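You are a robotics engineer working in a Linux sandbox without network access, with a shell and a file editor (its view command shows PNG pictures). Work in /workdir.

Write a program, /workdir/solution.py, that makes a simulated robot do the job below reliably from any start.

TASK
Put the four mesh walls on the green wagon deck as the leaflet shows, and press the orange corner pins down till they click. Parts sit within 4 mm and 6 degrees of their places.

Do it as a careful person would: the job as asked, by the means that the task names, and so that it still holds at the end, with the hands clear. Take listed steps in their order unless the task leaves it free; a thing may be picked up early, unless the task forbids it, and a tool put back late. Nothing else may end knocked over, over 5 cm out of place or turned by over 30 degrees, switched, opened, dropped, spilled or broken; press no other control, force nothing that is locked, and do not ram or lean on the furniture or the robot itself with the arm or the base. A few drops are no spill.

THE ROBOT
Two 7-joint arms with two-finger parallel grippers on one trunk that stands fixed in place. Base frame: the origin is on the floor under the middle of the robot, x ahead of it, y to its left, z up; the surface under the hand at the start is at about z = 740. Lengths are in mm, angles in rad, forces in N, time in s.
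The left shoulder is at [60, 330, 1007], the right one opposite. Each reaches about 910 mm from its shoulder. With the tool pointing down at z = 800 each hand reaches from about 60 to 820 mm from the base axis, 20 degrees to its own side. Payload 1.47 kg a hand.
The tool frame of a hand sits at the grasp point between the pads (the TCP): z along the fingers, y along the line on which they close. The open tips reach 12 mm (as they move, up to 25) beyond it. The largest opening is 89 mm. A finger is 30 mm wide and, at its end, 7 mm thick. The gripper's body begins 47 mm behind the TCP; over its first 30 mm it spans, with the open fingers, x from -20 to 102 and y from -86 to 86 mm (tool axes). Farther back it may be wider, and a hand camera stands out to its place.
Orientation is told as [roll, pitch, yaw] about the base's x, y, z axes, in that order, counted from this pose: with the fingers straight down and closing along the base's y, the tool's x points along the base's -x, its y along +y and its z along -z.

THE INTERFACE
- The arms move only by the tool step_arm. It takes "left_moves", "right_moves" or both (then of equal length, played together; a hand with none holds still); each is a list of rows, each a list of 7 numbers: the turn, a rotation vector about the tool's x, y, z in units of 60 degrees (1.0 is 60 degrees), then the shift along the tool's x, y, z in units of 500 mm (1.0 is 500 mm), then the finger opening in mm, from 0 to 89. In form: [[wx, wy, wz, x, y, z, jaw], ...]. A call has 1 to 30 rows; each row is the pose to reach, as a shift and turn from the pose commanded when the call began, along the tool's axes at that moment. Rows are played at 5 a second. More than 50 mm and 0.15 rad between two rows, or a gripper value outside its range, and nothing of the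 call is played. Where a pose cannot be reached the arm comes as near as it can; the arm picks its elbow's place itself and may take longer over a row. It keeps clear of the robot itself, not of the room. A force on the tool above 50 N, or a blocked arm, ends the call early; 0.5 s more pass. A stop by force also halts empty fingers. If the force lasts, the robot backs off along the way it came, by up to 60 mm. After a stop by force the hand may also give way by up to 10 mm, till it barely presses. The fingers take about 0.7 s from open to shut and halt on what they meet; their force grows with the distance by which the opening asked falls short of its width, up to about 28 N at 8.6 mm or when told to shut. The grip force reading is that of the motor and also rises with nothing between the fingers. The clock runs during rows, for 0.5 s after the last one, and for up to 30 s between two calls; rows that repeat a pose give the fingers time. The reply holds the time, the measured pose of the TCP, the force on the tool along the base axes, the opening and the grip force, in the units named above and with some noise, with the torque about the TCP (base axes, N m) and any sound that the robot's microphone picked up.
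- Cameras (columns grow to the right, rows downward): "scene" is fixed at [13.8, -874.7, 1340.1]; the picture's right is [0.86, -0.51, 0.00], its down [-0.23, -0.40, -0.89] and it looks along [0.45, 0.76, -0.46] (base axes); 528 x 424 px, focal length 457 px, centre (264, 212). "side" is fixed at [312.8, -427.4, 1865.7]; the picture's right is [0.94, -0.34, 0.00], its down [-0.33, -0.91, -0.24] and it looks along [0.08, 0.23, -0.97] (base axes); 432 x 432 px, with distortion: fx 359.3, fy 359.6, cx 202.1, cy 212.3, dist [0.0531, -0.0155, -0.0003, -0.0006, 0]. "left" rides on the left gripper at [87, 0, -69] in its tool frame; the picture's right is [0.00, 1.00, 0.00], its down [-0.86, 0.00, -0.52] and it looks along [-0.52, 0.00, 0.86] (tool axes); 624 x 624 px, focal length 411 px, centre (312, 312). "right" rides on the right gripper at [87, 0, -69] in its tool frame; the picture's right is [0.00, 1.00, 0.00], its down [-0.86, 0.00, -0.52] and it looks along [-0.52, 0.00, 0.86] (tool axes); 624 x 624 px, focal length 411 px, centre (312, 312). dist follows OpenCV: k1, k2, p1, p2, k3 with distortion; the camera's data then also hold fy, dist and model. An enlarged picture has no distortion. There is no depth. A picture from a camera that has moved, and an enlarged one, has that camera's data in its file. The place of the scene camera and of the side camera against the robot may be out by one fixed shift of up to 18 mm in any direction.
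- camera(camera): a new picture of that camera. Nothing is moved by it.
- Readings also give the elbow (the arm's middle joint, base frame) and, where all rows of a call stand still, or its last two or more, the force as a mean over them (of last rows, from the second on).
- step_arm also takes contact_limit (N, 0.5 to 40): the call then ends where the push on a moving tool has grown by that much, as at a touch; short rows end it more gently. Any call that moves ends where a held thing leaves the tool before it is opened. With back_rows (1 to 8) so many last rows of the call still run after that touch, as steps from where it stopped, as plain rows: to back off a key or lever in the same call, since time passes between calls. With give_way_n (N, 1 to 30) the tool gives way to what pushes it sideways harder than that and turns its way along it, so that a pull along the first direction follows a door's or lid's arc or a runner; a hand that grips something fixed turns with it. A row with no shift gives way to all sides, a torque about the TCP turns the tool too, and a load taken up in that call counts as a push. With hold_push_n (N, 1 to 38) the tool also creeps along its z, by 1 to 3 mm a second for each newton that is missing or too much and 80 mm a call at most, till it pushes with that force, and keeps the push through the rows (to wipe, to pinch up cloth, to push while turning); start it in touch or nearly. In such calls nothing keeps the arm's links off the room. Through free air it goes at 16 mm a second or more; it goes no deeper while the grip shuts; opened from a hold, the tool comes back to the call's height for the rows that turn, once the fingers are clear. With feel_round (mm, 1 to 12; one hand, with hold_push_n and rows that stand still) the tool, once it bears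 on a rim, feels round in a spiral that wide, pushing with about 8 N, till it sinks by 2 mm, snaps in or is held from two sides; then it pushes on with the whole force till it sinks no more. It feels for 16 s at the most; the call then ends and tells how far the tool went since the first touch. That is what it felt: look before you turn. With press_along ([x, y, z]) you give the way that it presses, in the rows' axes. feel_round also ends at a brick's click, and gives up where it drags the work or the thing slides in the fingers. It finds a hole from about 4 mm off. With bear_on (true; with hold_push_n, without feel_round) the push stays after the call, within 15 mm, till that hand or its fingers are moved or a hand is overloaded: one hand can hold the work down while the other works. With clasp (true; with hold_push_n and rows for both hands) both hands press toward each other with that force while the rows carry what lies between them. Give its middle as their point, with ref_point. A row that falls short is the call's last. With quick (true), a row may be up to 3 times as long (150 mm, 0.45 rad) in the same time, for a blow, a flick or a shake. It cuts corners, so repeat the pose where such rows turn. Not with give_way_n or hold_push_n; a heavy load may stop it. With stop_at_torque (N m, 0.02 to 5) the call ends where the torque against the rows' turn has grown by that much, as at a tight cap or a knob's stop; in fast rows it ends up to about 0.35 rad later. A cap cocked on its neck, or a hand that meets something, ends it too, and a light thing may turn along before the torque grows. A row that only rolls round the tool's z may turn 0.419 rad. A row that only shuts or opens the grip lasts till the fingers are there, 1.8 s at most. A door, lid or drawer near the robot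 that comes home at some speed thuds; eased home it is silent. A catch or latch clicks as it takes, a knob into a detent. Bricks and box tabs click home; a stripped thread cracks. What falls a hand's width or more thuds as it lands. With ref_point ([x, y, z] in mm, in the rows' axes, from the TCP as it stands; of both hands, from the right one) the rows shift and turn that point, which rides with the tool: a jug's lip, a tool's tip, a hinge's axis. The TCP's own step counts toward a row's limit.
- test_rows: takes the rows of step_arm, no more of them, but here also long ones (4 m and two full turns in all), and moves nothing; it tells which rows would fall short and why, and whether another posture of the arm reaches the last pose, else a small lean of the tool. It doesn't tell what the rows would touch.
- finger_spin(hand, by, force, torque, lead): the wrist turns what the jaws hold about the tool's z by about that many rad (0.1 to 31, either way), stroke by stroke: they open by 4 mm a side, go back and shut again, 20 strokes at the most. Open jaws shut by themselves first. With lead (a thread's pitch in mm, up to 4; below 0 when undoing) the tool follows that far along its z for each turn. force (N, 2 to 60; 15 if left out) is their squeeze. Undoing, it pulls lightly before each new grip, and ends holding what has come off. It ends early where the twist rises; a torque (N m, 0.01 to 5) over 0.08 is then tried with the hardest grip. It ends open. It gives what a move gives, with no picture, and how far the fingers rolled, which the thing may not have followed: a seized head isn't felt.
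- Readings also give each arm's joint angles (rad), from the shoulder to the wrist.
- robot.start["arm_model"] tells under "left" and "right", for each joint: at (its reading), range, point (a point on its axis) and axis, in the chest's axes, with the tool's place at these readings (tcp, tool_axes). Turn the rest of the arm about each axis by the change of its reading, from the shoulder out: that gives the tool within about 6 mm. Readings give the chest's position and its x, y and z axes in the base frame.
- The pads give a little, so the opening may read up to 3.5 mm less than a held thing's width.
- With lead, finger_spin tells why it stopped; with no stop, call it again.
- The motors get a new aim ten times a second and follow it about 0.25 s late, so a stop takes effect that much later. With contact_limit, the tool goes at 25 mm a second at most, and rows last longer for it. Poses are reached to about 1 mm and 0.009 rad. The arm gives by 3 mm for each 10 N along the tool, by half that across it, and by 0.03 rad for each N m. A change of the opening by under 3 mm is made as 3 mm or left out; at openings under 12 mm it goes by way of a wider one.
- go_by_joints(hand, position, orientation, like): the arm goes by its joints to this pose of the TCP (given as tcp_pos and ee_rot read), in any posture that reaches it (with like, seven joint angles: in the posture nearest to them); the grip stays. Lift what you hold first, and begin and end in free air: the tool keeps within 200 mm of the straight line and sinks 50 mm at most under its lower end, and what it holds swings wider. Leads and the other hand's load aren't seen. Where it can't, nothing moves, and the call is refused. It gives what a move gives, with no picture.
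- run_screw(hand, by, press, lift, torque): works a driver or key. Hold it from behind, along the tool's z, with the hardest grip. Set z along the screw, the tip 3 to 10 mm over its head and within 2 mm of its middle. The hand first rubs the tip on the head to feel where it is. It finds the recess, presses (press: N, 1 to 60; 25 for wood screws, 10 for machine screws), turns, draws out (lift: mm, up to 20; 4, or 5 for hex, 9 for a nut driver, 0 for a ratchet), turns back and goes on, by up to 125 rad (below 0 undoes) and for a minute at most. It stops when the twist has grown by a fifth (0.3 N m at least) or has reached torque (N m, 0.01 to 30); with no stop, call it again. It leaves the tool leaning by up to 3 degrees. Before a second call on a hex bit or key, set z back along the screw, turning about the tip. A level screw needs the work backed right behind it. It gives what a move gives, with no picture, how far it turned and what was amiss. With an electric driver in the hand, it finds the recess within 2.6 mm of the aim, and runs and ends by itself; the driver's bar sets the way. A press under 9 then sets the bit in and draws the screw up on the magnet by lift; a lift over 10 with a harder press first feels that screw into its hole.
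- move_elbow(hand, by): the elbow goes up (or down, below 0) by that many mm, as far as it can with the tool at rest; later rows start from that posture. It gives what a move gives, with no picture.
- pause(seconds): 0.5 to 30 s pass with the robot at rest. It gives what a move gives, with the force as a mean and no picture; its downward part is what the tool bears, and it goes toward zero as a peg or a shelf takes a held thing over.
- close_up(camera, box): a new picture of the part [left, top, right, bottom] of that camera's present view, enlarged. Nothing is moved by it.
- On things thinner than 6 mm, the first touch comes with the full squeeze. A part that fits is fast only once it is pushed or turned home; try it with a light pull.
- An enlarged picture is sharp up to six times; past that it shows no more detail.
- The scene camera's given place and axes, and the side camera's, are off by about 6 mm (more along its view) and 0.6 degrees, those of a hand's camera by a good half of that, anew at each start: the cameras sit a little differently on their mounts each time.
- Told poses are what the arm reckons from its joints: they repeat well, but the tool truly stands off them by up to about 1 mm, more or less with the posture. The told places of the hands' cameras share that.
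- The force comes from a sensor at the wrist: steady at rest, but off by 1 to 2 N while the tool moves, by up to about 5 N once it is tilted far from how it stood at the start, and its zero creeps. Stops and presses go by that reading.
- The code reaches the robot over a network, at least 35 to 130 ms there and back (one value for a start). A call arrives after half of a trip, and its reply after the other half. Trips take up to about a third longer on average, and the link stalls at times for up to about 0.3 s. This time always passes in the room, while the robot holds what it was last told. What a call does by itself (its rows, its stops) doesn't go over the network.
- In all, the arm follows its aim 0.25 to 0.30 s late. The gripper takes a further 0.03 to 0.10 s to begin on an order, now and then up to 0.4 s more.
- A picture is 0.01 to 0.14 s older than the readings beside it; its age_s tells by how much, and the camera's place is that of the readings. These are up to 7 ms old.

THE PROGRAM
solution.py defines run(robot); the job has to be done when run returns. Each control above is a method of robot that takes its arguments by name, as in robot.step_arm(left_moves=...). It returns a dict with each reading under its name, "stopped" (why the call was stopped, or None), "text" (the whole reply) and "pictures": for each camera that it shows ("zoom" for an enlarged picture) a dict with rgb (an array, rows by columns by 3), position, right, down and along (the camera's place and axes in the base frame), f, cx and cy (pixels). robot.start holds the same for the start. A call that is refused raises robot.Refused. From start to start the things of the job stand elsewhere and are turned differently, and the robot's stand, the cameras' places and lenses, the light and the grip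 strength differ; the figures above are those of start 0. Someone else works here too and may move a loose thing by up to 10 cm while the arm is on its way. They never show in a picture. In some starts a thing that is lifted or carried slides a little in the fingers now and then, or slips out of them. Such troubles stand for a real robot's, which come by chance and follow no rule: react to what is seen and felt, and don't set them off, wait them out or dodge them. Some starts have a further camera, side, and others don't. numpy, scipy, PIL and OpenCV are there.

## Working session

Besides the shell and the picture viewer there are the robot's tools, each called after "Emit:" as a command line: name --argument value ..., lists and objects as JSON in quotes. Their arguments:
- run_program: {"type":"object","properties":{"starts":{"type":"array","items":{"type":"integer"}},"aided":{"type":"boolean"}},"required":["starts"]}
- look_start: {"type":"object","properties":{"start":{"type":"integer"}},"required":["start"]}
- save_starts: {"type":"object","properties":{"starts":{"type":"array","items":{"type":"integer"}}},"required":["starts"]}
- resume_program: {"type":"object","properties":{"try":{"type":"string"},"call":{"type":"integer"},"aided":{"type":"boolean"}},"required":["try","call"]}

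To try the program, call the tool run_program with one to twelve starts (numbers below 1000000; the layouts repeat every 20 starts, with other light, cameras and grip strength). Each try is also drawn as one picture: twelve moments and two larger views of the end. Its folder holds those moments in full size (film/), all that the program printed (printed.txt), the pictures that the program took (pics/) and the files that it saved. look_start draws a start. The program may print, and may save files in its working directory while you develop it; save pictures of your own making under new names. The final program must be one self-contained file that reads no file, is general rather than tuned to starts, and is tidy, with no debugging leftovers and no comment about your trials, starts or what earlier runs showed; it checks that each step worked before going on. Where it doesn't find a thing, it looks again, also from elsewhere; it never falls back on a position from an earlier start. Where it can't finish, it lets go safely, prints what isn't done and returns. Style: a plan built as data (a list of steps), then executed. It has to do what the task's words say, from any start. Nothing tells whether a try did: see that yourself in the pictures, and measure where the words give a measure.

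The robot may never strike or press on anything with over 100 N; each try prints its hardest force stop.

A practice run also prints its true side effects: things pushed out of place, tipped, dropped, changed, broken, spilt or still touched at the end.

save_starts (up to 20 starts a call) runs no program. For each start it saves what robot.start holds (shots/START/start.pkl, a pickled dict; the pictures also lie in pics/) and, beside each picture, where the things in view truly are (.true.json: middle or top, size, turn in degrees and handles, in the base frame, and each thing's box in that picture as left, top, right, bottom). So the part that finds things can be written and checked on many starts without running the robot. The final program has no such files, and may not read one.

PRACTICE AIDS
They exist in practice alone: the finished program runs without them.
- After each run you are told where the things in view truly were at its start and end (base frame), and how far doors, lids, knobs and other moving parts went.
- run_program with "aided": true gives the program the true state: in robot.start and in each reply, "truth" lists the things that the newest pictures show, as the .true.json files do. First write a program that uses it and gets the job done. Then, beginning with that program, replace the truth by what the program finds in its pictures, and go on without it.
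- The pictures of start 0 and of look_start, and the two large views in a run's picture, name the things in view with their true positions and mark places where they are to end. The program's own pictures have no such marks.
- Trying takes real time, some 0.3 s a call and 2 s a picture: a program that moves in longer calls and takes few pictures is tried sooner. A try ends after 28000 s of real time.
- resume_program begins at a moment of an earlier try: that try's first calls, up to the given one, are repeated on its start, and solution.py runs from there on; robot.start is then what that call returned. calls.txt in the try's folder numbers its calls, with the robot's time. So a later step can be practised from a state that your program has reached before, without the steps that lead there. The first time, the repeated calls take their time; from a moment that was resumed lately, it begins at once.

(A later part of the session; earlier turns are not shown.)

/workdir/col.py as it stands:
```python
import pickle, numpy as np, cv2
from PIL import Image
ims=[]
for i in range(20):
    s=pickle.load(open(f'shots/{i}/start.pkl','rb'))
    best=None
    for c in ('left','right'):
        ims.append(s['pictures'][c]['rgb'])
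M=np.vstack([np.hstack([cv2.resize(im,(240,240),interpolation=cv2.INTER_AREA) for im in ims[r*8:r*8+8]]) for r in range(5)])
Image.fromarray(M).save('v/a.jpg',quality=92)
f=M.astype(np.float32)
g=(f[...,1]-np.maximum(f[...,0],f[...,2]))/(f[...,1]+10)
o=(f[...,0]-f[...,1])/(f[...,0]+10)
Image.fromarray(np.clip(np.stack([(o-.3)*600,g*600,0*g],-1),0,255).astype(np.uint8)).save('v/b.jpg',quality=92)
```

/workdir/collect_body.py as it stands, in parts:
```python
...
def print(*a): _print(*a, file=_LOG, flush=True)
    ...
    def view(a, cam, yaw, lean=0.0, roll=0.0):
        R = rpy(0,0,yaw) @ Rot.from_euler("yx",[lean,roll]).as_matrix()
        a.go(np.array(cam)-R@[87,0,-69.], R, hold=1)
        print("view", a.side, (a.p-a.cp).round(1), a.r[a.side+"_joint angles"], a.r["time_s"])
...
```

View /workdir/v/a.jpg

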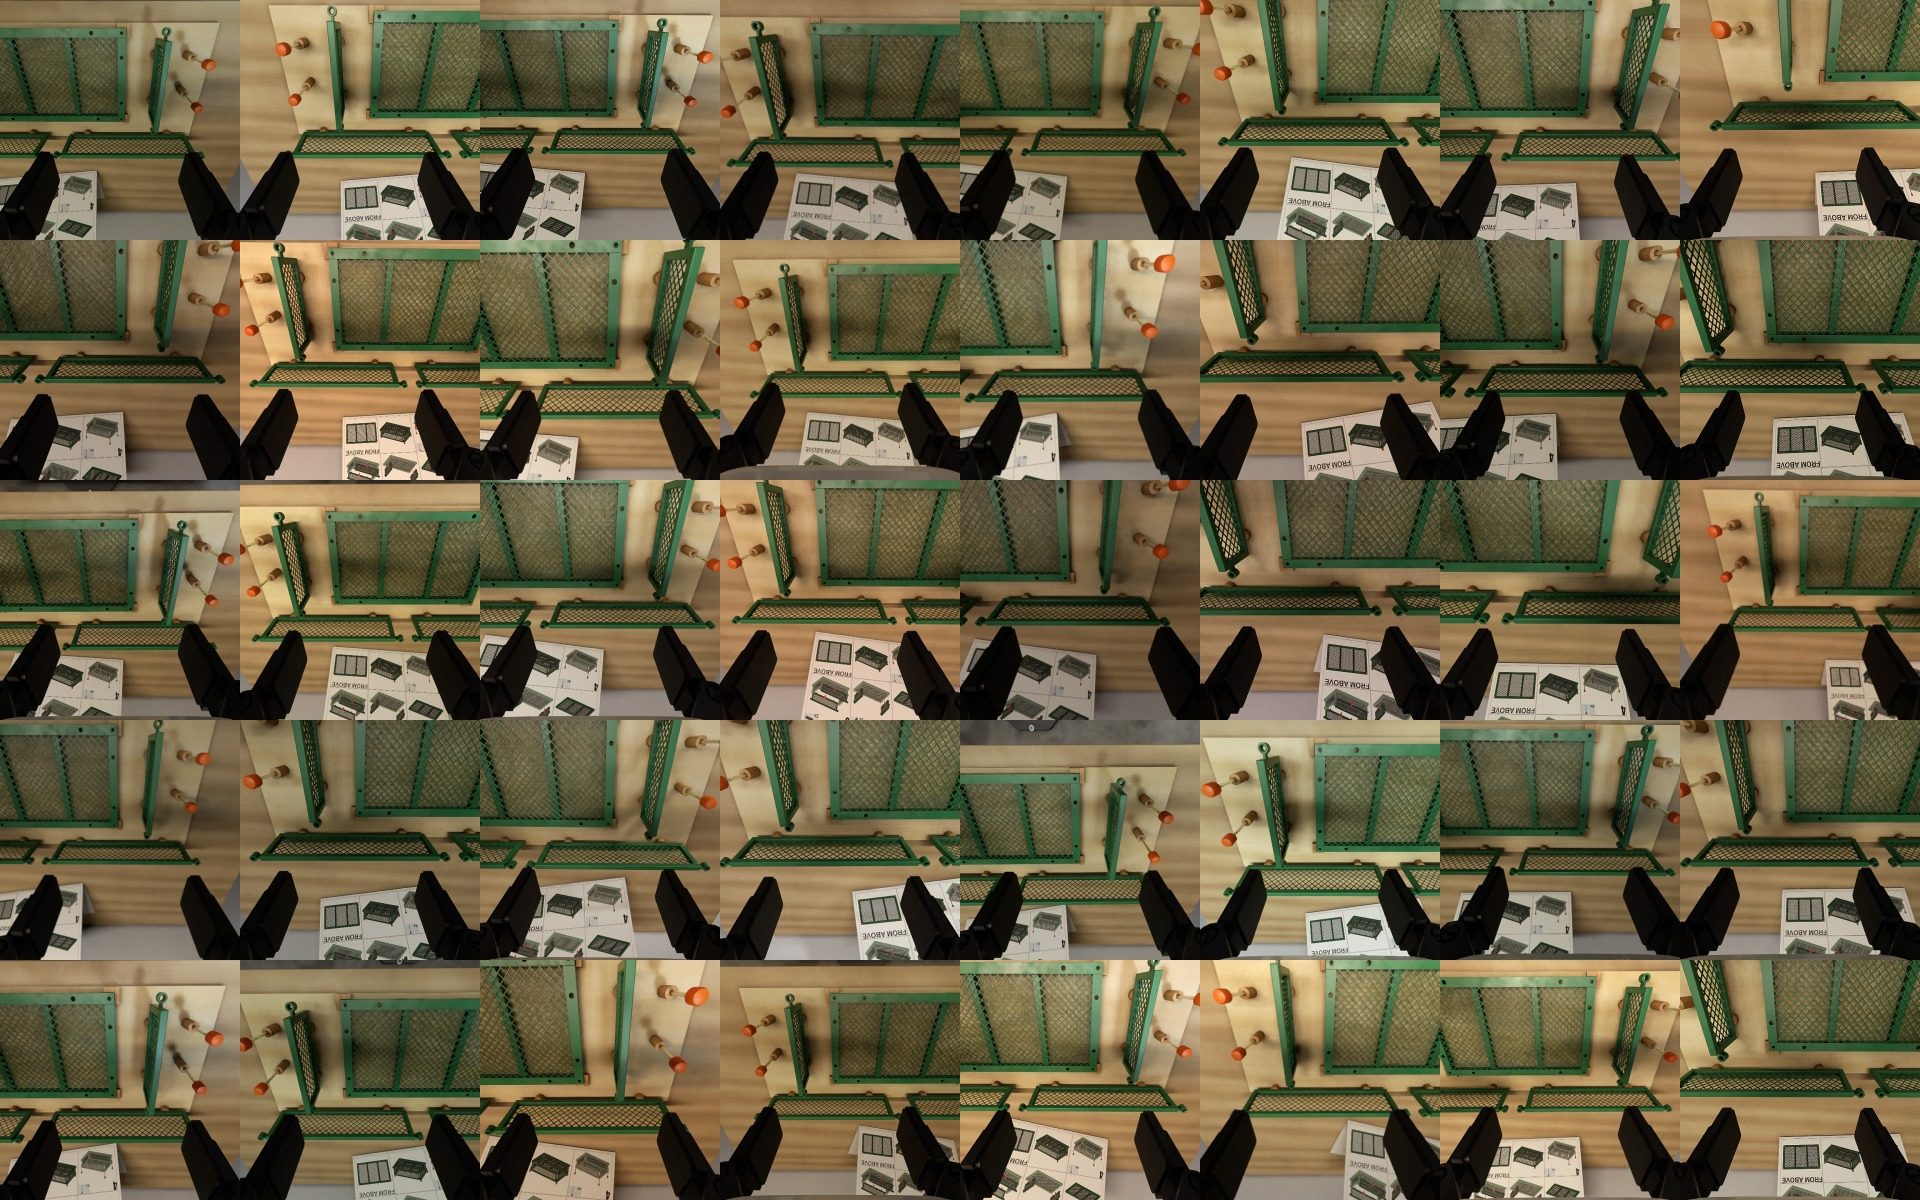

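View /workdir/v/b.jpg

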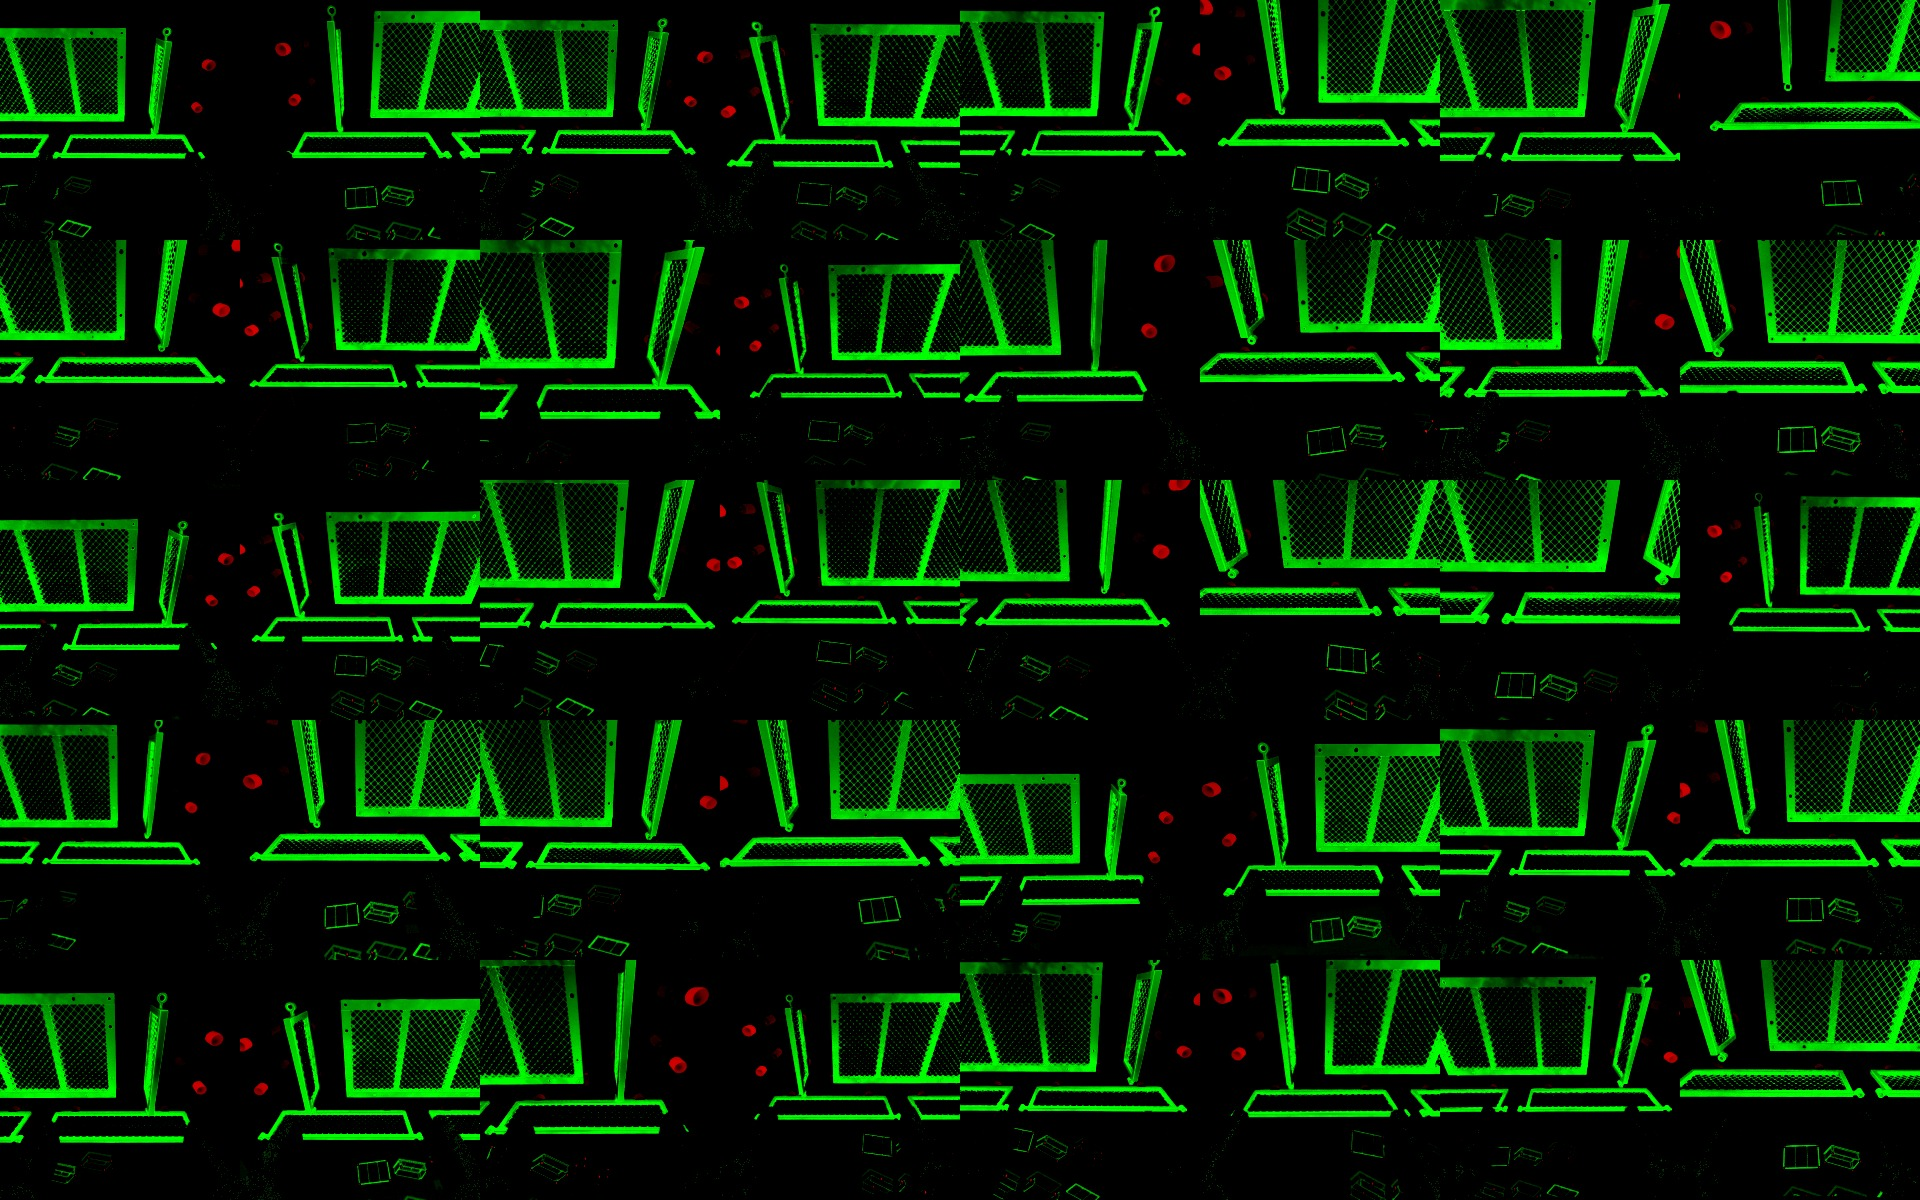

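```bash
cd /workdir
python3 - <<'E'
import pickle, numpy as np
np.set_printoptions(suppress=True,precision=3,linewidth=200)
d=pickle.load(open('runs/011_start14/data.pkl','rb'))
print([ (i,e['tag'],e.get('side','')[:1]) for i,e in enumerate(d)])
e=d[1]
print({k:(v if k!='rgb' else v.shape) for k,v in e['pic'].items()})
e=d[14]
print({k:(v if k!='rgb' else v.shape) for k,v in e['pic'].items()})
print(e['truth'])
E
cat shots/0/pics/000_left.json; python3 -c "import cv2,scipy,numpy;print(cv2.__version__,scipy.__version__,numpy.__version__)"
```

```text
[(0, 'D', ''), (1, 'survey', 'l'), (2, 'survey', 'l'), (3, 'survey', 'l'), (4, 'survey', 'l'), (5, 'survey', 'l'), (6, 'survey', 'l'), (7, 'survey', 'r'), (8, 'survey', 'r'), (9, 'survey', 'r'), (10, 'survey', 'r'), (11, 'survey', 'r'), (12, 'survey', 'r'), (13, 'place', 'l'), (14, 'eye_s', 'l'), (15, 'eye_s', 'l'), (16, 'bar_high', 'l'), (17, 'bar_low', 'l'), (18, 'bar_in', 'l'), (19, 'place', 'r'), (20, 'eye_s', 'r'), (21, 'eye_s', 'r'), (22, 'bar_high', 'r'), (23, 'bar_low', 'r'), (24, 'bar_in', 'r'), (25, 'place', 'r'), (26, 'eye_l', 'r'), (27, 'eye_l', 'r'), (28, 'bar_high', 'r'), (29, 'bar_low', 'r'), (30, 'bar_in', 'r'), (31, 'place', 'l'), (32, 'eye_l', 'l'), (33, 'eye_l', 'l'), (34, 'bar_high', 'l'), (35, 'bar_low', 'l'), (36, 'bar_in', 'l'), (37, 'eye_c', 'l'), (38, 'head', 'l'), (39, 'pin_high', 'l'), (40, 'pin_low', 'l'), (41, 'pin_tip', 'l'), (42, 'pin_in', 'l'), (43, 'pin_free', 'l'), (44, 'eye_c', 'l'), (45, 'head', 'l'), (46, 'pin_high', 'l'), (47, 'pin_low', 'l'), (48, 'pin_tip', 'l'), (49, 'pin_in', 'l'), (50, 'pin_free', 'l'), (51, 'end', 'l'), (52, 'eye_c', 'r'), (53, 'head', 'r'), (54, 'pin_high', 'r'), (55, 'pin_low', 'r'), (56, 'pin_tip', 'r'), (57, 'pin_in', 'r'), (58, 'pin_free', 'r'), (59, 'eye_c',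 'r'), (60, 'head', 'r'), (61, 'pin_high', 'r'), (62, 'pin_low', 'r'), (63, 'pin_tip', 'r'), (64, 'pin_in', 'r'), (65, 'pin_free', 'r'), (66, 'end', 'r')]
{'position': array([ 623.7,  340.4, 1162.5]), 'right': array([ 0.001, -1.   ,  0.004]), 'down': array([-0.856,  0.002,  0.517]), 'along': array([-0.517, -0.004, -0.856]), 'f': 411.4, 'cx': 312.0, 'cy': 312.0, 'age_s': 0.051, 'rgb': (624, 624, 3)}
{'position': array([ 378.5,  335.3, 1072.2]), 'right': array([ 0.003, -1.   ,  0.004]), 'down': array([-0.856, -0.   ,  0.516]), 'along': array([-0.516, -0.005, -0.856]), 'f': 1645.6, 'cx': 320.0, 'cy': 1076.0, 'age_s': 0.026, 'rgb': (624, 624, 3)}
[{'name': 'short mesh end', 'centre': [469.0, 335.0, 811.0], 'size': [245.0, 15.0, 117.0], 'yaw': 0.0, 'tilt': 0, 'foot_top_z': [753.0, 870.0]}, {'name': 'long mesh side', 'centre': [651.0, 270.0, 811.0], 'size': [415.0, 15.0, 117.0], 'yaw': -90.0, 'tilt': 0, 'foot_top_z': [753.0, 870.0]}, {'name': 'short mesh end', 'centre': [469.0, -235.0, 811.0], 'size': [245.0, 15.0, 117.0], 'yaw': 0.0, 'tilt': 0, 'foot_top_z': [753.0, 870.0]}, {'name': 'long mesh side', 'centre': [651.0, -170.0, 811.0], 'size': [415.0, 15.0, 117.0], 'yaw': -90.0, 'tilt': 0, 'foot_top_z': [753.0, 870.0]}, {'name': 'corner pin', 'centre': [408.0, 415.0, 819.0], 'size': [20.0, 20.0, 134.0], 'yaw': -90.0, 'tilt': 0, 'foot_top_z': [752.0, 885.0]}, {'name': 'corner pin', 'centre': [498.0, 415.0, 819.0], 'size': [20.0, 20.0, 134.0], 'yaw': -90.0, 'tilt': 0, 'foot_top_z': [752.0, 885.0]}, {'name': 'corner pin', 'centre': [408.0, -315.0, 819.0], 'size': [20.0, 20.0, 134.0], 'yaw': -90.0, 'tilt': 0, 'foot_top_z': [752.0, 885.0]}, {'name': 'corner pin', 'centre': [498.0, -315.0, 819.0], 'size': [20.0, 20.0, 134.0], 'yaw': -90.0, 'tilt': 0, 'foot_top_z': [752.0, 885.0]}, {'name':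 'wagon deck', 'centre': [474.0, 50.0, 762.0], 'size': [420.0, 250.0, 20.0], 'yaw': -90.0, 'tilt': 0, 'foot_top_z': [752.0, 772.0]}, {'name': 'wagon bed kit board', 'centre': [503.0, 50.0, 768.0], 'size': [860.0, 330.0, 57.0], 'yaw': -90.0, 'tilt': 0, 'foot_top_z': [740.0, 797.0]}]
{"position": [293.3, 96.6, 1187.5], "right": [-0.002, 1.0, 0.0005], "down": [0.8558, 0.0014, 0.5172], "along": [0.5172, 0.0015, -0.8558], "f": 411.4, "cx": 312.0, "cy": 312.0, "age_s": 0.013}4.12.0 1.16.1 2.3.5
```

```bash
cd /workdir && cat > per.py <<'E'
import numpy as np, cv2, pickle
from scipy.spatial.transform import Rotation as Rot
from scipy.optimize import least_squares
from scipy import ndimage
np.set_printoptions(suppress=True,precision=2,linewidth=200)
class View:
    def __init__(self, picture, mount=np.zeros(6)):
        self.rgb = np.asarray(picture["rgb"], np.float32)
        self.told_place = np.array(picture["position"], float)
        self.told_axes = np.array([picture[k] for k in ("right", "down", "along")], float).T
        self.f, self.middle = picture["f"], np.array([picture["cx"], picture["cy"]]) - 0.5
        r, g, b = np.moveaxis(self.rgb, 2, 0)
        self.green = np.clip(((g - np.maximum(r, b)) / (g + 10) - 0.02) / 0.12, 0, 1)
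        self.orange = np.clip(((r - np.maximum(g, b)) / (r + 10) - 0.36) / 0.1, 0, 1)
        self.mount(mount)
    def mount(self, m):
        self.place = self.told_place + self.told_axes @ m[:3]
        self.axes = self.told_axes @ Rot.from_rotvec(m[3:]).as_matrix()
        return self
    def pixel(self, P):
        d = (np.asarray(P) - self.place) @ self.axes
        return self.middle + self.f * d[..., :2] / np.maximum(d[..., 2:], 1.0)
    def ray(self, uv):
        xy = (np.asarray(uv) - self.middle) / self.f
        d = np.concatenate([xy, np.ones_like(xy[..., :1])], -1) @ self.axes.T
        return d / np.linalg.norm(d, axis=-1, keepdims=True)
    def on_level(self, uv, z):
        d = self.ray(uv)
        return self.place + d * ((z - self.place[2]) / d[..., 2:])
    def sample(self, image, P):
        uv = self.pixel(P).astype(np.float32)
        flat = uv.reshape(-1, uv.shape[-2], 2)
        out = cv2.remap(image, flat, None, cv2.INTER_LINEAR, borderValue=(np.nan,)*3)
        return out.reshape(uv.shape[:-1] + image.shape[2:])
def level_grid(c, half, step):
    k = np.arange(-half, half + step / 2, step)
    x, y = np.meshgrid(k, k, indexing="ij")
    return np.stack([x, y, 0 * x], -1) + c
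def signs(x,y): return [(a*x,b*y,0) for a in (1,-1) for b in (1,-1)]
HOLES=np.array(signs(115,200)+signs(115,130)+signs(62.5,200),float); HR=np.array([3.75]*4+[4.75]*8)
def load(r): return pickle.load(open(f'runs/011_start{r}/data.pkl','rb'))
E
cat > t1.py <<'E'
from per import *
from PIL import Image
rows=[]
for r,i in ((14,3),(14,4),(14,5),(29,3),(29,10),(31,5),(31,9),(1,5),(6,4),(18,11),(18,2)):
    d=load(r); D=d[0]['D']; v=View(d[i]['pic'])
    rows.append(np.hstack([np.nan_to_num(v.sample(v.rgb,level_grid(D+h,14,0.2))) for h in HOLES]))
Image.fromarray(np.clip(np.vstack(rows)*1.5,0,255).astype(np.uint8)).save('v/a.jpg',quality=92)
E
python3 t1.py
```

```text
(no output)
```

View /workdir/v/a.jpg

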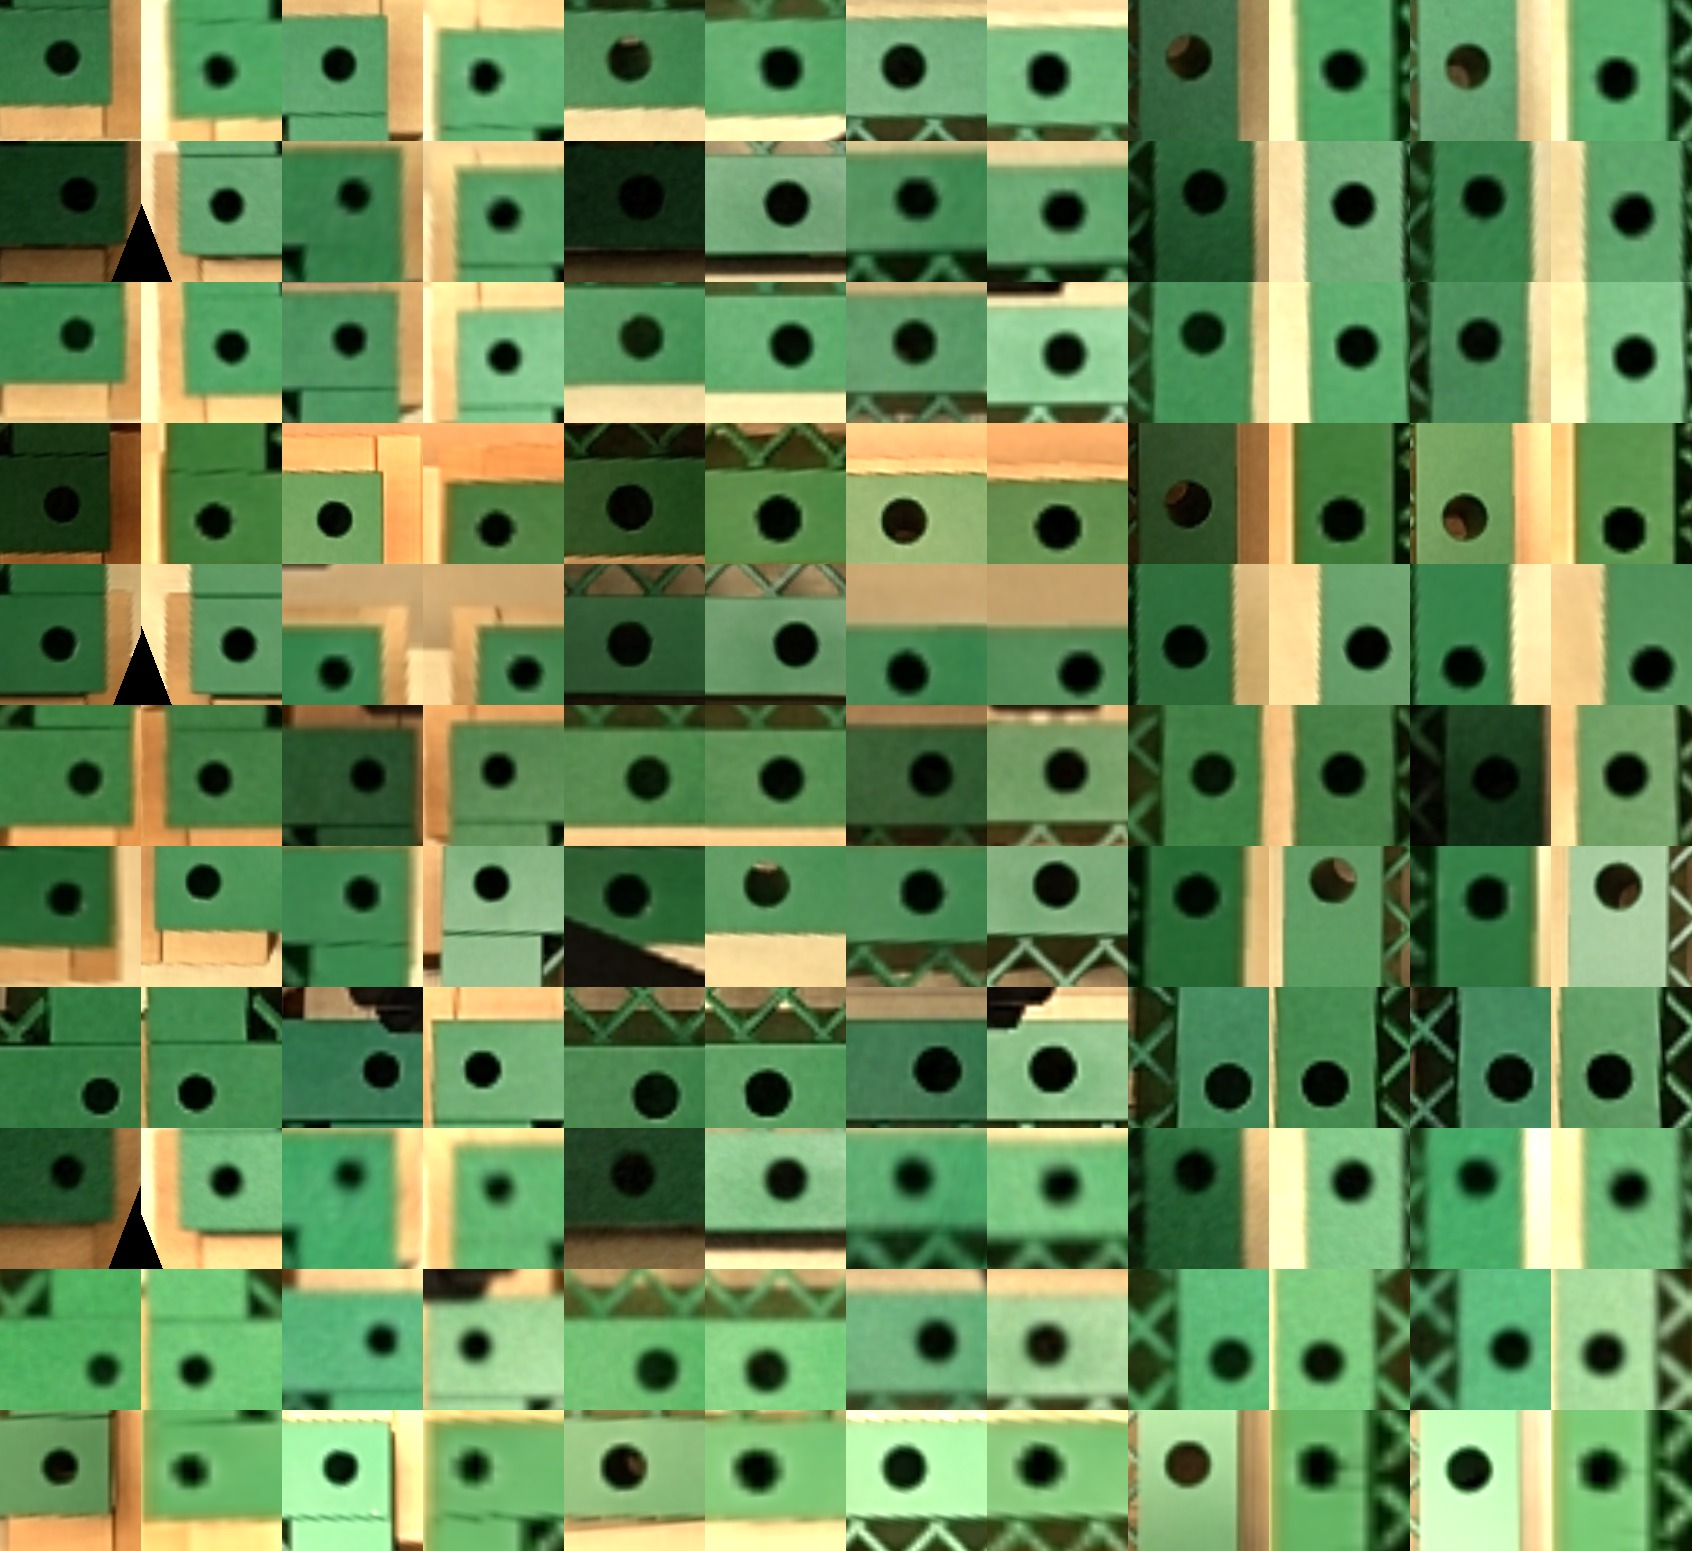

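```bash
cd /workdir && cat >> per.py <<'E'
def turn_z(a): return Rot.from_rotvec([0, 0, a]).as_matrix()
def hole_likeness(view, grid, step):
    """Paint map on a grid, and how much each cell looks like a hole with paint all round."""
    rgb = np.nan_to_num(view.sample(view.rgb, grid))
    paint = np.maximum(rgb[..., 1] - rgb[..., 0], 0)
    soft = cv2.GaussianBlur(paint, (0, 0), 1.0 / step)
    rim = np.array([np.roll(soft, np.round(7 / step * np.array([np.cos(a), np.sin(a)])).astype(int), (0, 1))
                    for a in np.arange(12) * np.pi / 6])
    core = cv2.GaussianBlur(paint, (0, 0), 1.8 / step)
    return paint, (rim.min(0) - core) / (rim.max(0) + 3)
def find_deck(view, z):
    grid = level_grid(view.on_level(np.array([312., 250.]), z), 450, 1.0)
    like = hole_likeness(view, grid, 1.0)[1]
    spots = grid[(like == ndimage.maximum_filter(like, 15)) & (like > 0.3)]
    if len(spots) < 7: return None
    from scipy.spatial import cKDTree
    tree = cKDTree(spots); best = (0,)
    for yaw in np.radians(np.arange(-90, 90, 1.0)):
        holes = HOLES @ turn_z(yaw).T
        middles = (spots[:, None] - holes).reshape(-1, 3)
        miss = tree.query(middles[:, None] + holes, distance_upper_bound=12)[0]
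        votes = np.clip(1 - (miss / 12) ** 2, 0, 1).sum(1)
        if votes.max() > best[0]: best = (votes.max(), middles[votes.argmax()], yaw)
    return best, len(spots)
def spot_hole(view, guess, radius, reach):
    step = 0.3
    grid = level_grid(guess, reach + 8, step)
    paint, like = hole_likeness(view, grid, step)
    like[np.linalg.norm(grid - guess, axis=-1) > reach] = 0
    if like.max() < 0.35: return None
    middle = grid[np.unravel_index(like.argmax(), like.shape)]
    for _ in range(4):
        away = np.linalg.norm(grid - middle, axis=-1)
        level = np.median(paint[(away > radius + 1.5) & (away < radius + 3)])
        weight = np.clip((0.8 - paint / level) / 0.6, 0, 1) * (away < radius + 1.8)
        middle = np.tensordot(weight, grid, 2) / weight.sum()
    size = np.sqrt(weight.sum() / np.pi) * step
    return view.pixel(middle) if abs(size - radius) < 1.2 else None
E
cat > t2.py <<'E'
from per import *
import time
for r in (14,29,31,1,6,18):
    d=load(r); D=d[0]['D']
    for side in ('left','right'):
        E=[e for e in d if e['tag']=='survey' and e['side']==side]
        V=[View(e['pic']) for e in E]
        t=time.time(); f=find_deck(V[4],772)
        (vt,mid,yaw),n=f
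        obs=[]
        for v in V:
            for k,h in enumerate(HOLES):
                uv=spot_hole(v,mid+turn_z(yaw)@h,HR[k],12)
                if uv is not None: obs.append((v,k,uv))
        def res(x):
            for v in V: v.mount(x[:6]*[1,1,1,.002,.002,.002])
            H=HOLES@turn_z(x[9]*.002).T+x[6:9]
            return np.r_[np.concatenate([(v.pixel(H[k])-uv)/0.5 for v,k,uv in obs]), x[:6]/3.5]
        s=least_squares(res,np.r_[np.zeros(6),mid,yaw/.002],loss='soft_l1')
        e=res(s.x)[:-6].reshape(-1,2)*.5
        print(r,side,'votes %.1f/%d'%(vt,n),(mid-D).round(),'n',len(obs),'mount',s.x[:6],'deck',s.x[6:9]-D,'yaw %.2f'%np.degrees(s.x[9]*.002),'rms %.2f max %.2f'%(e.std(),abs(e).max()),'%.1fs'%(time.time()-t))
        print('     per view',[ (np.mean([e[i] for i,o in enumerate(obs) if o[0] is v],0).round(1).tolist(), round(float(np.std([e[i] for i,o in enumerate(obs) if o[0] is v],0).mean()),2)) for v in V])
E
python3 t2.py
```

```text
14 left votes 11.4/12 [-1.  2.  0.] n 51 mount [-0.95 -1.12 -1.91  0.24  2.14  4.44] deck [-0.2  -0.2  -0.34] yaw -0.04 rms 0.29 max 1.08 0.5s
     per view [([-0.1, 0.1], 0.24), ([0.0, -0.0], 0.22), ([-0.1, -0.0], 0.31), ([-0.1, -0.0], 0.25), ([0.1, -0.0], 0.24), ([-0.1, 0.0], 0.13)]
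14 right votes 9.8/12 [-1. -2.  0.] n 49 mount [-1.22 -2.18 -6.5  -4.05 -1.34  1.39] deck [ 0.76 -0.84 -0.32] yaw -0.16 rms 0.33 max 0.91 0.4s
     per view [([0.0, 0.0], 0.2), ([-0.3, 0.3], 0.2), ([0.0, -0.0], 0.36), ([-0.0, -0.1], 0.27), ([0.2, 0.1], 0.24), ([-0.3, -0.5], 0.16)]
29 left votes 9.2/10 [-1. -3.  0.] n 54 mount [-2.09  0.74 -4.04  2.33 -2.8   2.91] deck [ 0.94  0.07 -0.03] yaw -0.03 rms 0.35 max 1.03 0.4s
     per view [([0.5, 0.3], 0.23), ([-0.0, 0.2], 0.27), ([0.0, -0.2], 0.36), ([-0.1, -0.1], 0.28), ([-0.0, 0.1], 0.29), ([-0.0, -0.0], 0.26)]
29 right votes 9.1/10 [3. 1. 0.] n 49 mount [ 0.88  3.9  -5.65 -3.19 -0.13 -1.07] deck [-0.7   0.83  0.44] yaw 0.11 rms 0.31 max 1.20 0.4s
     per view [([0.0, 0.1], 0.19), ([0.0, 0.2], 0.18), ([-0.0, -0.1], 0.39), ([0.2, -0.1], 0.26), ([-0.2, 0.0], 0.28), ([-0.1, -0.0], 0.18)]
31 left votes 11.9/12 [0. 2. 0.] n 52 mount [ 3.49 -0.59  0.95 -0.38 -1.82 -0.05] deck [ 0.14 -0.18  0.51] yaw -0.11 rms 0.40 max 1.34 0.4s
     per view [([0.2, 0.2], 0.12), ([-0.0, 0.2], 0.23), ([-0.0, -0.1], 0.37), ([-0.5, -0.2], 0.33), ([0.5, 0.0], 0.28), ([0.0, 0.2], 0.21)]
31 right votes 10.7/11 [ 2. -8.  0.] n 52 mount [-5.41  1.97  0.86  2.28 -1.33 -4.53] deck [ 0.77 -0.29 -0.54] yaw 0.04 rms 0.30 max 0.94 0.4s
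     per view [([0.2, 0.0], 0.19), ([0.1, 0.2], 0.18), ([-0.0, -0.1], 0.3), ([-0.1, -0.0], 0.29), ([-0.1, 0.1], 0.29), ([0.0, 0.0], 0.18)]
1 left votes 9.7/17 [3. 4. 0.] n 58 mount [ 0.98  1.76  8.17 -2.07  1.14 -1.12] deck [ 0.35 -0.06 -0.64] yaw 0.08 rms 0.31 max 0.98 0.4s
     per view [([-0.2, 0.1], 0.16), ([0.1, -0.0], 0.21), ([-0.1, -0.1], 0.26), ([-0.1, -0.1], 0.26), ([0.4, 0.0], 0.25), ([-0.3, 0.1], 0.14)]
1 right votes 11.8/12 [-3.  2.  0.] n 30 mount [ 3.24 -2.35 -0.34  1.16 -1.24 -2.43] deck [ 0.4  -0.33 -1.32] yaw 0.04 rms 0.52 max 1.43 0.4s
     per view [([-1.3, 0.1], 0.08), ([-0.3, 0.5], 0.25), ([0.2, -0.3], 0.39), ([-0.2, -0.1], 0.31), ([0.5, 0.1], 0.44), (nan, nan)]
6 left votes 8.9/10 [-5.  3.  0.] n 18 mount [-1.05  0.21 -5.15  2.95  1.83 -1.63] deck [-0.28  0.45  1.32] yaw 0.49 rms 0.38 max 1.09 0.3s
     per view [(nan, nan), ([0.3, -0.1], 0.22), ([-0.1, 0.0], 0.44), ([-0.1, -0.0], 0.23), ([0.2, -0.0], 0.31), (nan, nan)]
6 right votes 11.4/13 [-2.  4.  0.] n 56 mount [ 0.62 -1.48  5.17  2.07  0.79  1.85] deck [-0.96  1.17 -0.67] yaw 0.07 rms 0.32 max 1.20 0.4s
     per view [([-0.1, 0.1], 0.2), ([0.2, 0.2], 0.24), ([-0.1, -0.1], 0.36), ([0.2, -0.1], 0.28), ([-0.1, 0.0], 0.25), ([-0.0, 0.1], 0.18)]
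18 left votes 11.9/12 [-2.  2.  0.] n 53 mount [ 3.48  0.38 -0.72  2.08 -2.33  0.11] deck [-1.05  0.13  0.01] yaw -0.05 rms 0.53 max 1.94 0.4s
     per view [([-1.5, 0.0], 0.29), ([-0.0, -0.6], 0.25), ([-0.1, 0.1], 0.29), ([-0.0, 0.0], 0.28), ([0.6, 0.0], 0.26), ([-0.6, 0.2], 0.28)]
18 right votes 9.2/12 [ 1. -1.  0.] n 25 mount [-0.07  1.19  8.22 -1.47  2.25  1.17] deck [-0.11 -1.43 -0.21] yaw -0.04 rms 0.36 max 1.34 0.4s
     per view [([-0.2, 0.1], 0.0), ([0.1, 0.1], 0.21), ([-0.0, -0.1], 0.49), ([0.0, -0.1], 0.24), ([0.0, 0.0], 0.26), (nan, nan)]
numpy/_core/fromnumeric.py:3860: RuntimeWarning: Mean of empty slice.
  return _methods._mean(a, axis=axis, dtype=dtype,
numpy/_core/_methods.py:144: RuntimeWarning: invalid value encountered in scalar divide
  ret = ret.dtype.type(ret / rcount)
numpy/_core/_methods.py:222: RuntimeWarning: Degrees of freedom <= 0 for slice
  ret = _var(a, axis=axis, dtype=dtype, out=out, ddof=ddof,
numpy/_core/_methods.py:180: RuntimeWarning: invalid value encountered in divide
  arrmean = um.true_divide(arrmean, div, out=arrmean,
numpy/_core/_methods.py:214: RuntimeWarning: invalid value encountered in scalar divide
  ret = ret.dtype.type(ret / rcount)
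```

```bash
cd /workdir && sed -i 's/return view.pixel(middle) if abs(size - radius) < 1.2 else None/SZ.append(size-radius)\n    return view.pixel(middle) if -2 < size - radius < 1.2 else None/; s/^def turn_z/SZ=[]\ndef turn_z/; s/if like.max() < 0.35/if like.max() < 0.25/' per.py && cat > t2.py <<'E'
from per import *
import time,per
for r in (14,29,31,1,6,18):
    d=load(r); D=d[0]['D']
    for side in ('left','right'):
        E=[e for e in d if e['tag']=='survey' and e['side']==side]
        V=[View(e['pic']) for e in E]
        t=time.time(); f=find_deck(V[4],772)
        (vt,mid,yaw),n=f
        obs=[]; per.SZ.clear()
        for v in V:
            for k,h in enumerate(HOLES):
                uv=spot_hole(v,mid+turn_z(yaw)@h,HR[k],12)
                if uv is not None: obs.append((v,k,uv))
        print(r,side,len(obs),np.percentile(per.SZ,[0,10,50,90,100]))
        for use in ([0,0,0],[1,0,0],[1,1,0],[1,1,1]):
          def res(x):
            for v in V: v.mount(x[:6]*[1,1,1,.002,.002,.002])
            H=HOLES@turn_z(x[9]*.002).T+x[6:9]
            def px(v,P):
                n=(v.pixel(P)-v.middle)/v.f
                return v.middle+v.f*n*(1+use[0]*x[10]*.002+use[1]*x[11]*.002*(n@n))+use[2]*x[12:14]
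            return np.r_[np.concatenate([(px(v,H[k])-uv)/0.5 for v,k,uv in obs]), x[:6]/3.5, x[10:]/10]
          s=least_squares(res,np.r_[np.zeros(6),mid,yaw/.002,0,0,0,0],loss='soft_l1')
          e=res(s.x)[:-10].reshape(-1,2)*.5
          print('    mount',s.x[:6],'deck',s.x[6:9]-D,'yaw %.2f'%np.degrees(s.x[9]*.002),'rms %.2f max %.2f'%(e.std(),abs(e).max()),s.x[10:])
E
python3 t2.py
```

```text
14 left 58 [-1.6  -1.22 -0.87 -0.57 -0.31]
    mount [-1.01 -1.01 -1.93  0.36  2.23  4.53] deck [-0.2  -0.22 -0.3 ] yaw -0.05 rms 0.28 max 1.05 [0. 0. 0. 0.]
    mount [-1.01 -0.99 -1.75  0.39  2.23  4.55] deck [-0.2  -0.23 -0.3 ] yaw -0.06 rms 0.28 max 1.07 [-0.27  0.    0.    0.  ]
    mount [-1.04 -0.94 -2.09  0.44  2.24  4.59] deck [-0.22 -0.21 -0.3 ] yaw -0.06 rms 0.28 max 1.03 [-0.05  0.68  0.    0.  ]
    mount [-1.03 -0.96 -2.06  0.47  2.24  4.59] deck [-0.22 -0.21 -0.29] yaw -0.06 rms 0.28 max 1.03 [-0.1   0.69  0.01 -0.06]
14 right 57 [-1.94 -1.24 -0.92 -0.61 -0.43]
    mount [-1.21 -2.4  -6.54 -4.33 -1.32  1.48] deck [ 0.76 -0.89 -0.34] yaw -0.17 rms 0.34 max 0.90 [0. 0. 0. 0.]
    mount [-1.21 -2.4  -6.5  -4.33 -1.32  1.47] deck [ 0.76 -0.88 -0.34] yaw -0.17 rms 0.34 max 0.90 [-0.05  0.    0.    0.  ]
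    mount [-1.2  -2.37 -6.69 -4.29 -1.33  1.45] deck [ 0.74 -0.89 -0.33] yaw -0.16 rms 0.34 max 0.88 [0.08 0.37 0.   0.  ]
    mount [-0.9  -2.47 -6.6  -4.21 -1.07  1.48] deck [ 0.74 -0.91 -0.34] yaw -0.17 rms 0.33 max 0.85 [ 0.    0.32  0.57 -0.18]
29 left 55 [-1.05 -0.88 -0.57 -0.33 -0.11]
    mount [-2.1   0.75 -4.04  2.34 -2.79  2.91] deck [ 0.94  0.07 -0.02] yaw -0.03 rms 0.34 max 1.03 [0. 0. 0. 0.]
    mount [-2.1   0.7  -4.48  2.26 -2.79  2.88] deck [ 0.95  0.09 -0.03] yaw -0.03 rms 0.34 max 1.02 [0.65 0.   0.   0.  ]
    mount [-2.15  0.78 -5.06  2.35 -2.74  2.91] deck [ 0.92  0.11 -0.03] yaw -0.03 rms 0.34 max 0.97 [1.05 1.1  0.   0.  ]
    mount [-2.28  0.37 -4.48  3.36 -2.92  2.82] deck [0.93 0.18 0.15] yaw -0.02 rms 0.32 max 1.02 [ 0.12  1.31 -0.3  -1.41]
29 right 53 [-1.4  -1.02 -0.76 -0.53 -0.37]
    mount [ 0.82  4.08 -5.57 -2.93 -0.09 -1.05] deck [-0.71  0.86  0.42] yaw 0.12 rms 0.31 max 1.15 [0. 0. 0. 0.]
    mount [ 0.82  4.04 -6.19 -2.98 -0.09 -1.01] deck [-0.7   0.84  0.42] yaw 0.11 rms 0.31 max 1.12 [0.91 0.   0.   0.  ]
    mount [ 0.82  4.05 -6.23 -2.98 -0.09 -1.02] deck [-0.7   0.84  0.42] yaw 0.11 rms 0.31 max 1.12 [0.94 0.07 0.   0.  ]
    mount [ 0.99  3.72 -5.76 -2.36  0.07 -0.96] deck [-0.7   0.79  0.5 ] yaw 0.11 rms 0.30 max 1.19 [ 0.25  0.3   0.32 -0.94]
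31 left 57 [-1.64 -1.17 -0.85 -0.45 -0.12]
    mount [ 3.46 -0.54  0.92 -0.32 -1.75 -0.13] deck [ 0.16 -0.18  0.55] yaw -0.10 rms 0.39 max 1.33 [0. 0. 0. 0.]
    mount [ 3.48 -0.58  0.32 -0.38 -1.77 -0.17] deck [ 0.17 -0.16  0.55] yaw -0.10 rms 0.39 max 1.29 [0.89 0.   0.   0.  ]
    mount [ 3.48 -0.6   0.4  -0.39 -1.77 -0.18] deck [ 0.17 -0.16  0.55] yaw -0.10 rms 0.39 max 1.30 [ 0.84 -0.17  0.    0.  ]
    mount [ 3.11 -0.89  0.73 -0.   -2.06 -0.23] deck [ 0.16 -0.12  0.6 ] yaw -0.09 rms 0.38 max 1.42 [ 0.34  0.01 -0.68 -0.7 ]
31 right 56 [-2.07 -1.03 -0.71 -0.46 -0.19]
    mount [-5.45  1.95  0.89  2.28 -1.27 -4.53] deck [ 0.78 -0.31 -0.56] yaw 0.04 rms 0.29 max 0.94 [0. 0. 0. 0.]
    mount [-5.49  1.86 -0.11  2.15 -1.23 -4.45] deck [ 0.8  -0.34 -0.58] yaw 0.03 rms 0.28 max 0.88 [1.5 0.  0.  0. ]
    mount [-5.48  1.91 -0.36  2.2  -1.22 -4.48] deck [ 0.79 -0.35 -0.58] yaw 0.04 rms 0.28 max 0.86 [1.67 0.51 0.   0.  ]
    mount [-5.6   1.76 -0.12  2.52 -1.35 -4.47] deck [ 0.78 -0.35 -0.51] yaw 0.04 rms 0.28 max 0.88 [ 1.27  0.58 -0.27 -0.49]
1 left 59 [-0.75 -0.6  -0.33 -0.2  -0.05]
    mount [ 0.98  1.78  8.17 -2.04  1.15 -1.1 ] deck [ 0.35 -0.06 -0.63] yaw 0.08 rms 0.31 max 0.98 [0. 0. 0. 0.]
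    mount [ 1.02  1.68  7.2  -2.19  1.09 -1.18] deck [ 0.37 -0.03 -0.6 ] yaw 0.09 rms 0.30 max 0.93 [1.43 0.   0.   0.  ]
    mount [ 1.02  1.68  7.25 -2.2   1.09 -1.18] deck [ 0.37 -0.03 -0.6 ] yaw 0.09 rms 0.30 max 0.93 [ 1.4  -0.12  0.    0.  ]
    mount [ 1.09  1.63  7.32 -2.06  1.19 -1.17] deck [ 0.37 -0.03 -0.58] yaw 0.08 rms 0.30 max 0.95 [ 1.24  0.03  0.18 -0.19]
1 right 51 [-2.3  -1.6  -1.19 -0.76 -0.37]
    mount [ 2.88 -2.01 -0.41  1.58 -1.06 -2.22] deck [ 0.51 -0.28 -1.19] yaw 0.06 rms 0.49 max 1.36 [0. 0. 0. 0.]
    mount [ 2.87 -2.14 -1.99  1.38 -1.03 -2.06] deck [ 0.53 -0.32 -1.24] yaw 0.04 rms 0.49 max 1.44 [2.46 0.   0.   0.  ]
    mount [ 2.96 -1.93 -3.46  1.58 -1.07 -2.25] deck [ 0.43 -0.38 -1.2 ] yaw 0.06 rms 0.46 max 1.44 [3.38 2.96 0.   0.  ]
    mount [ 3.83 -2.84 -2.07  2.47 -0.61 -2.15] deck [ 0.4  -0.49 -1.18] yaw 0.04 rms 0.43 max 1.24 [ 1.44  3.22  1.43 -1.83]
6 left 47 [-2.47 -1.76 -1.3  -0.81 -0.54]
    mount [-0.57 -0.42 -3.82  2.4   0.68  2.2 ] deck [-0.72  0.28  0.01] yaw 0.05 rms 0.45 max 1.30 [0. 0. 0. 0.]
    mount [-0.54 -0.44 -4.83  2.34  0.63  2.15] deck [-0.71  0.3   0.03] yaw 0.05 rms 0.44 max 1.24 [1.5 0.  0.  0. ]
    mount [-0.54 -0.54 -4.2   2.23  0.67  2.08] deck [-0.67  0.27  0.03] yaw 0.06 rms 0.44 max 1.32 [ 1.11 -1.33  0.    0.  ]
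    mount [-0.11 -0.08 -4.97  1.71  0.83  2.13] deck [-0.66  0.23 -0.02] yaw 0.05 rms 0.43 max 1.17 [ 2.26 -1.58  0.65  1.01]
6 right 58 [-1.25 -0.88 -0.55 -0.27 -0.13]
    mount [ 0.62 -1.4   5.16  2.17  0.79  1.81] deck [-0.96  1.18 -0.65] yaw 0.08 rms 0.32 max 1.19 [0. 0. 0. 0.]
    mount [ 0.61 -1.45  4.59  2.09  0.8   1.86] deck [-0.95  1.16 -0.66] yaw 0.07 rms 0.32 max 1.16 [0.87 0.   0.   0.  ]
    mount [ 0.64 -1.37  4.08  2.17  0.78  1.79] deck [-0.98  1.13 -0.66] yaw 0.08 rms 0.32 max 1.10 [1.2  1.02 0.   0.  ]
    mount [ 0.64 -1.56  4.36  2.53  0.77  1.79] deck [-0.98  1.12 -0.59] yaw 0.08 rms 0.31 max 1.10 [ 0.75  1.11 -0.04 -0.56]
18 left 59 [-1.43 -1.19 -0.79 -0.54 -0.33]
    mount [ 3.42  0.86 -0.83  2.62 -2.25  0.42] deck [-1.07  0.06  0.22] yaw -0.08 rms 0.53 max 1.97 [0. 0. 0. 0.]
    mount [ 3.43  0.83 -1.09  2.58 -2.26  0.4 ] deck [-1.07  0.07  0.22] yaw -0.08 rms 0.53 max 1.96 [0.39 0.   0.   0.  ]
    mount [ 3.46  0.7  -0.37  2.44 -2.24  0.31] deck [-1.02  0.04  0.23] yaw -0.07 rms 0.52 max 1.98 [ 0.03 -1.79  0.    0.  ]
    mount [ 4.03  1.39 -1.15  1.24 -1.5   0.5 ] deck [-1.04 -0.09  0.12] yaw -0.09 rms 0.49 max 1.76 [ 1.16 -2.13  1.35  1.84]
18 right 49 [-2.51 -1.59 -1.22 -0.73 -0.19]
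    mount [-0.03  1.23  8.34 -1.36  2.2   1.09] deck [-0.09 -1.43 -0.23] yaw -0.03 rms 0.33 max 1.29 [0. 0. 0. 0.]
    mount [-0.    1.17  6.85 -1.48  2.17  1.13] deck [-0.08 -1.46 -0.19] yaw -0.03 rms 0.31 max 1.19 [2.22 0.   0.   0.  ]
    mount [ 0.02  1.24  6.49 -1.4   2.15  1.1 ] deck [-0.1  -1.47 -0.2 ] yaw -0.03 rms 0.31 max 1.15 [2.46 0.77 0.   0.  ]
    mount [-0.    1.27  6.44 -1.43  2.14  1.1 ] deck [-0.1  -1.47 -0.2 ] yaw -0.03 rms 0.31 max 1.16 [ 2.52  0.76 -0.03  0.07]
```

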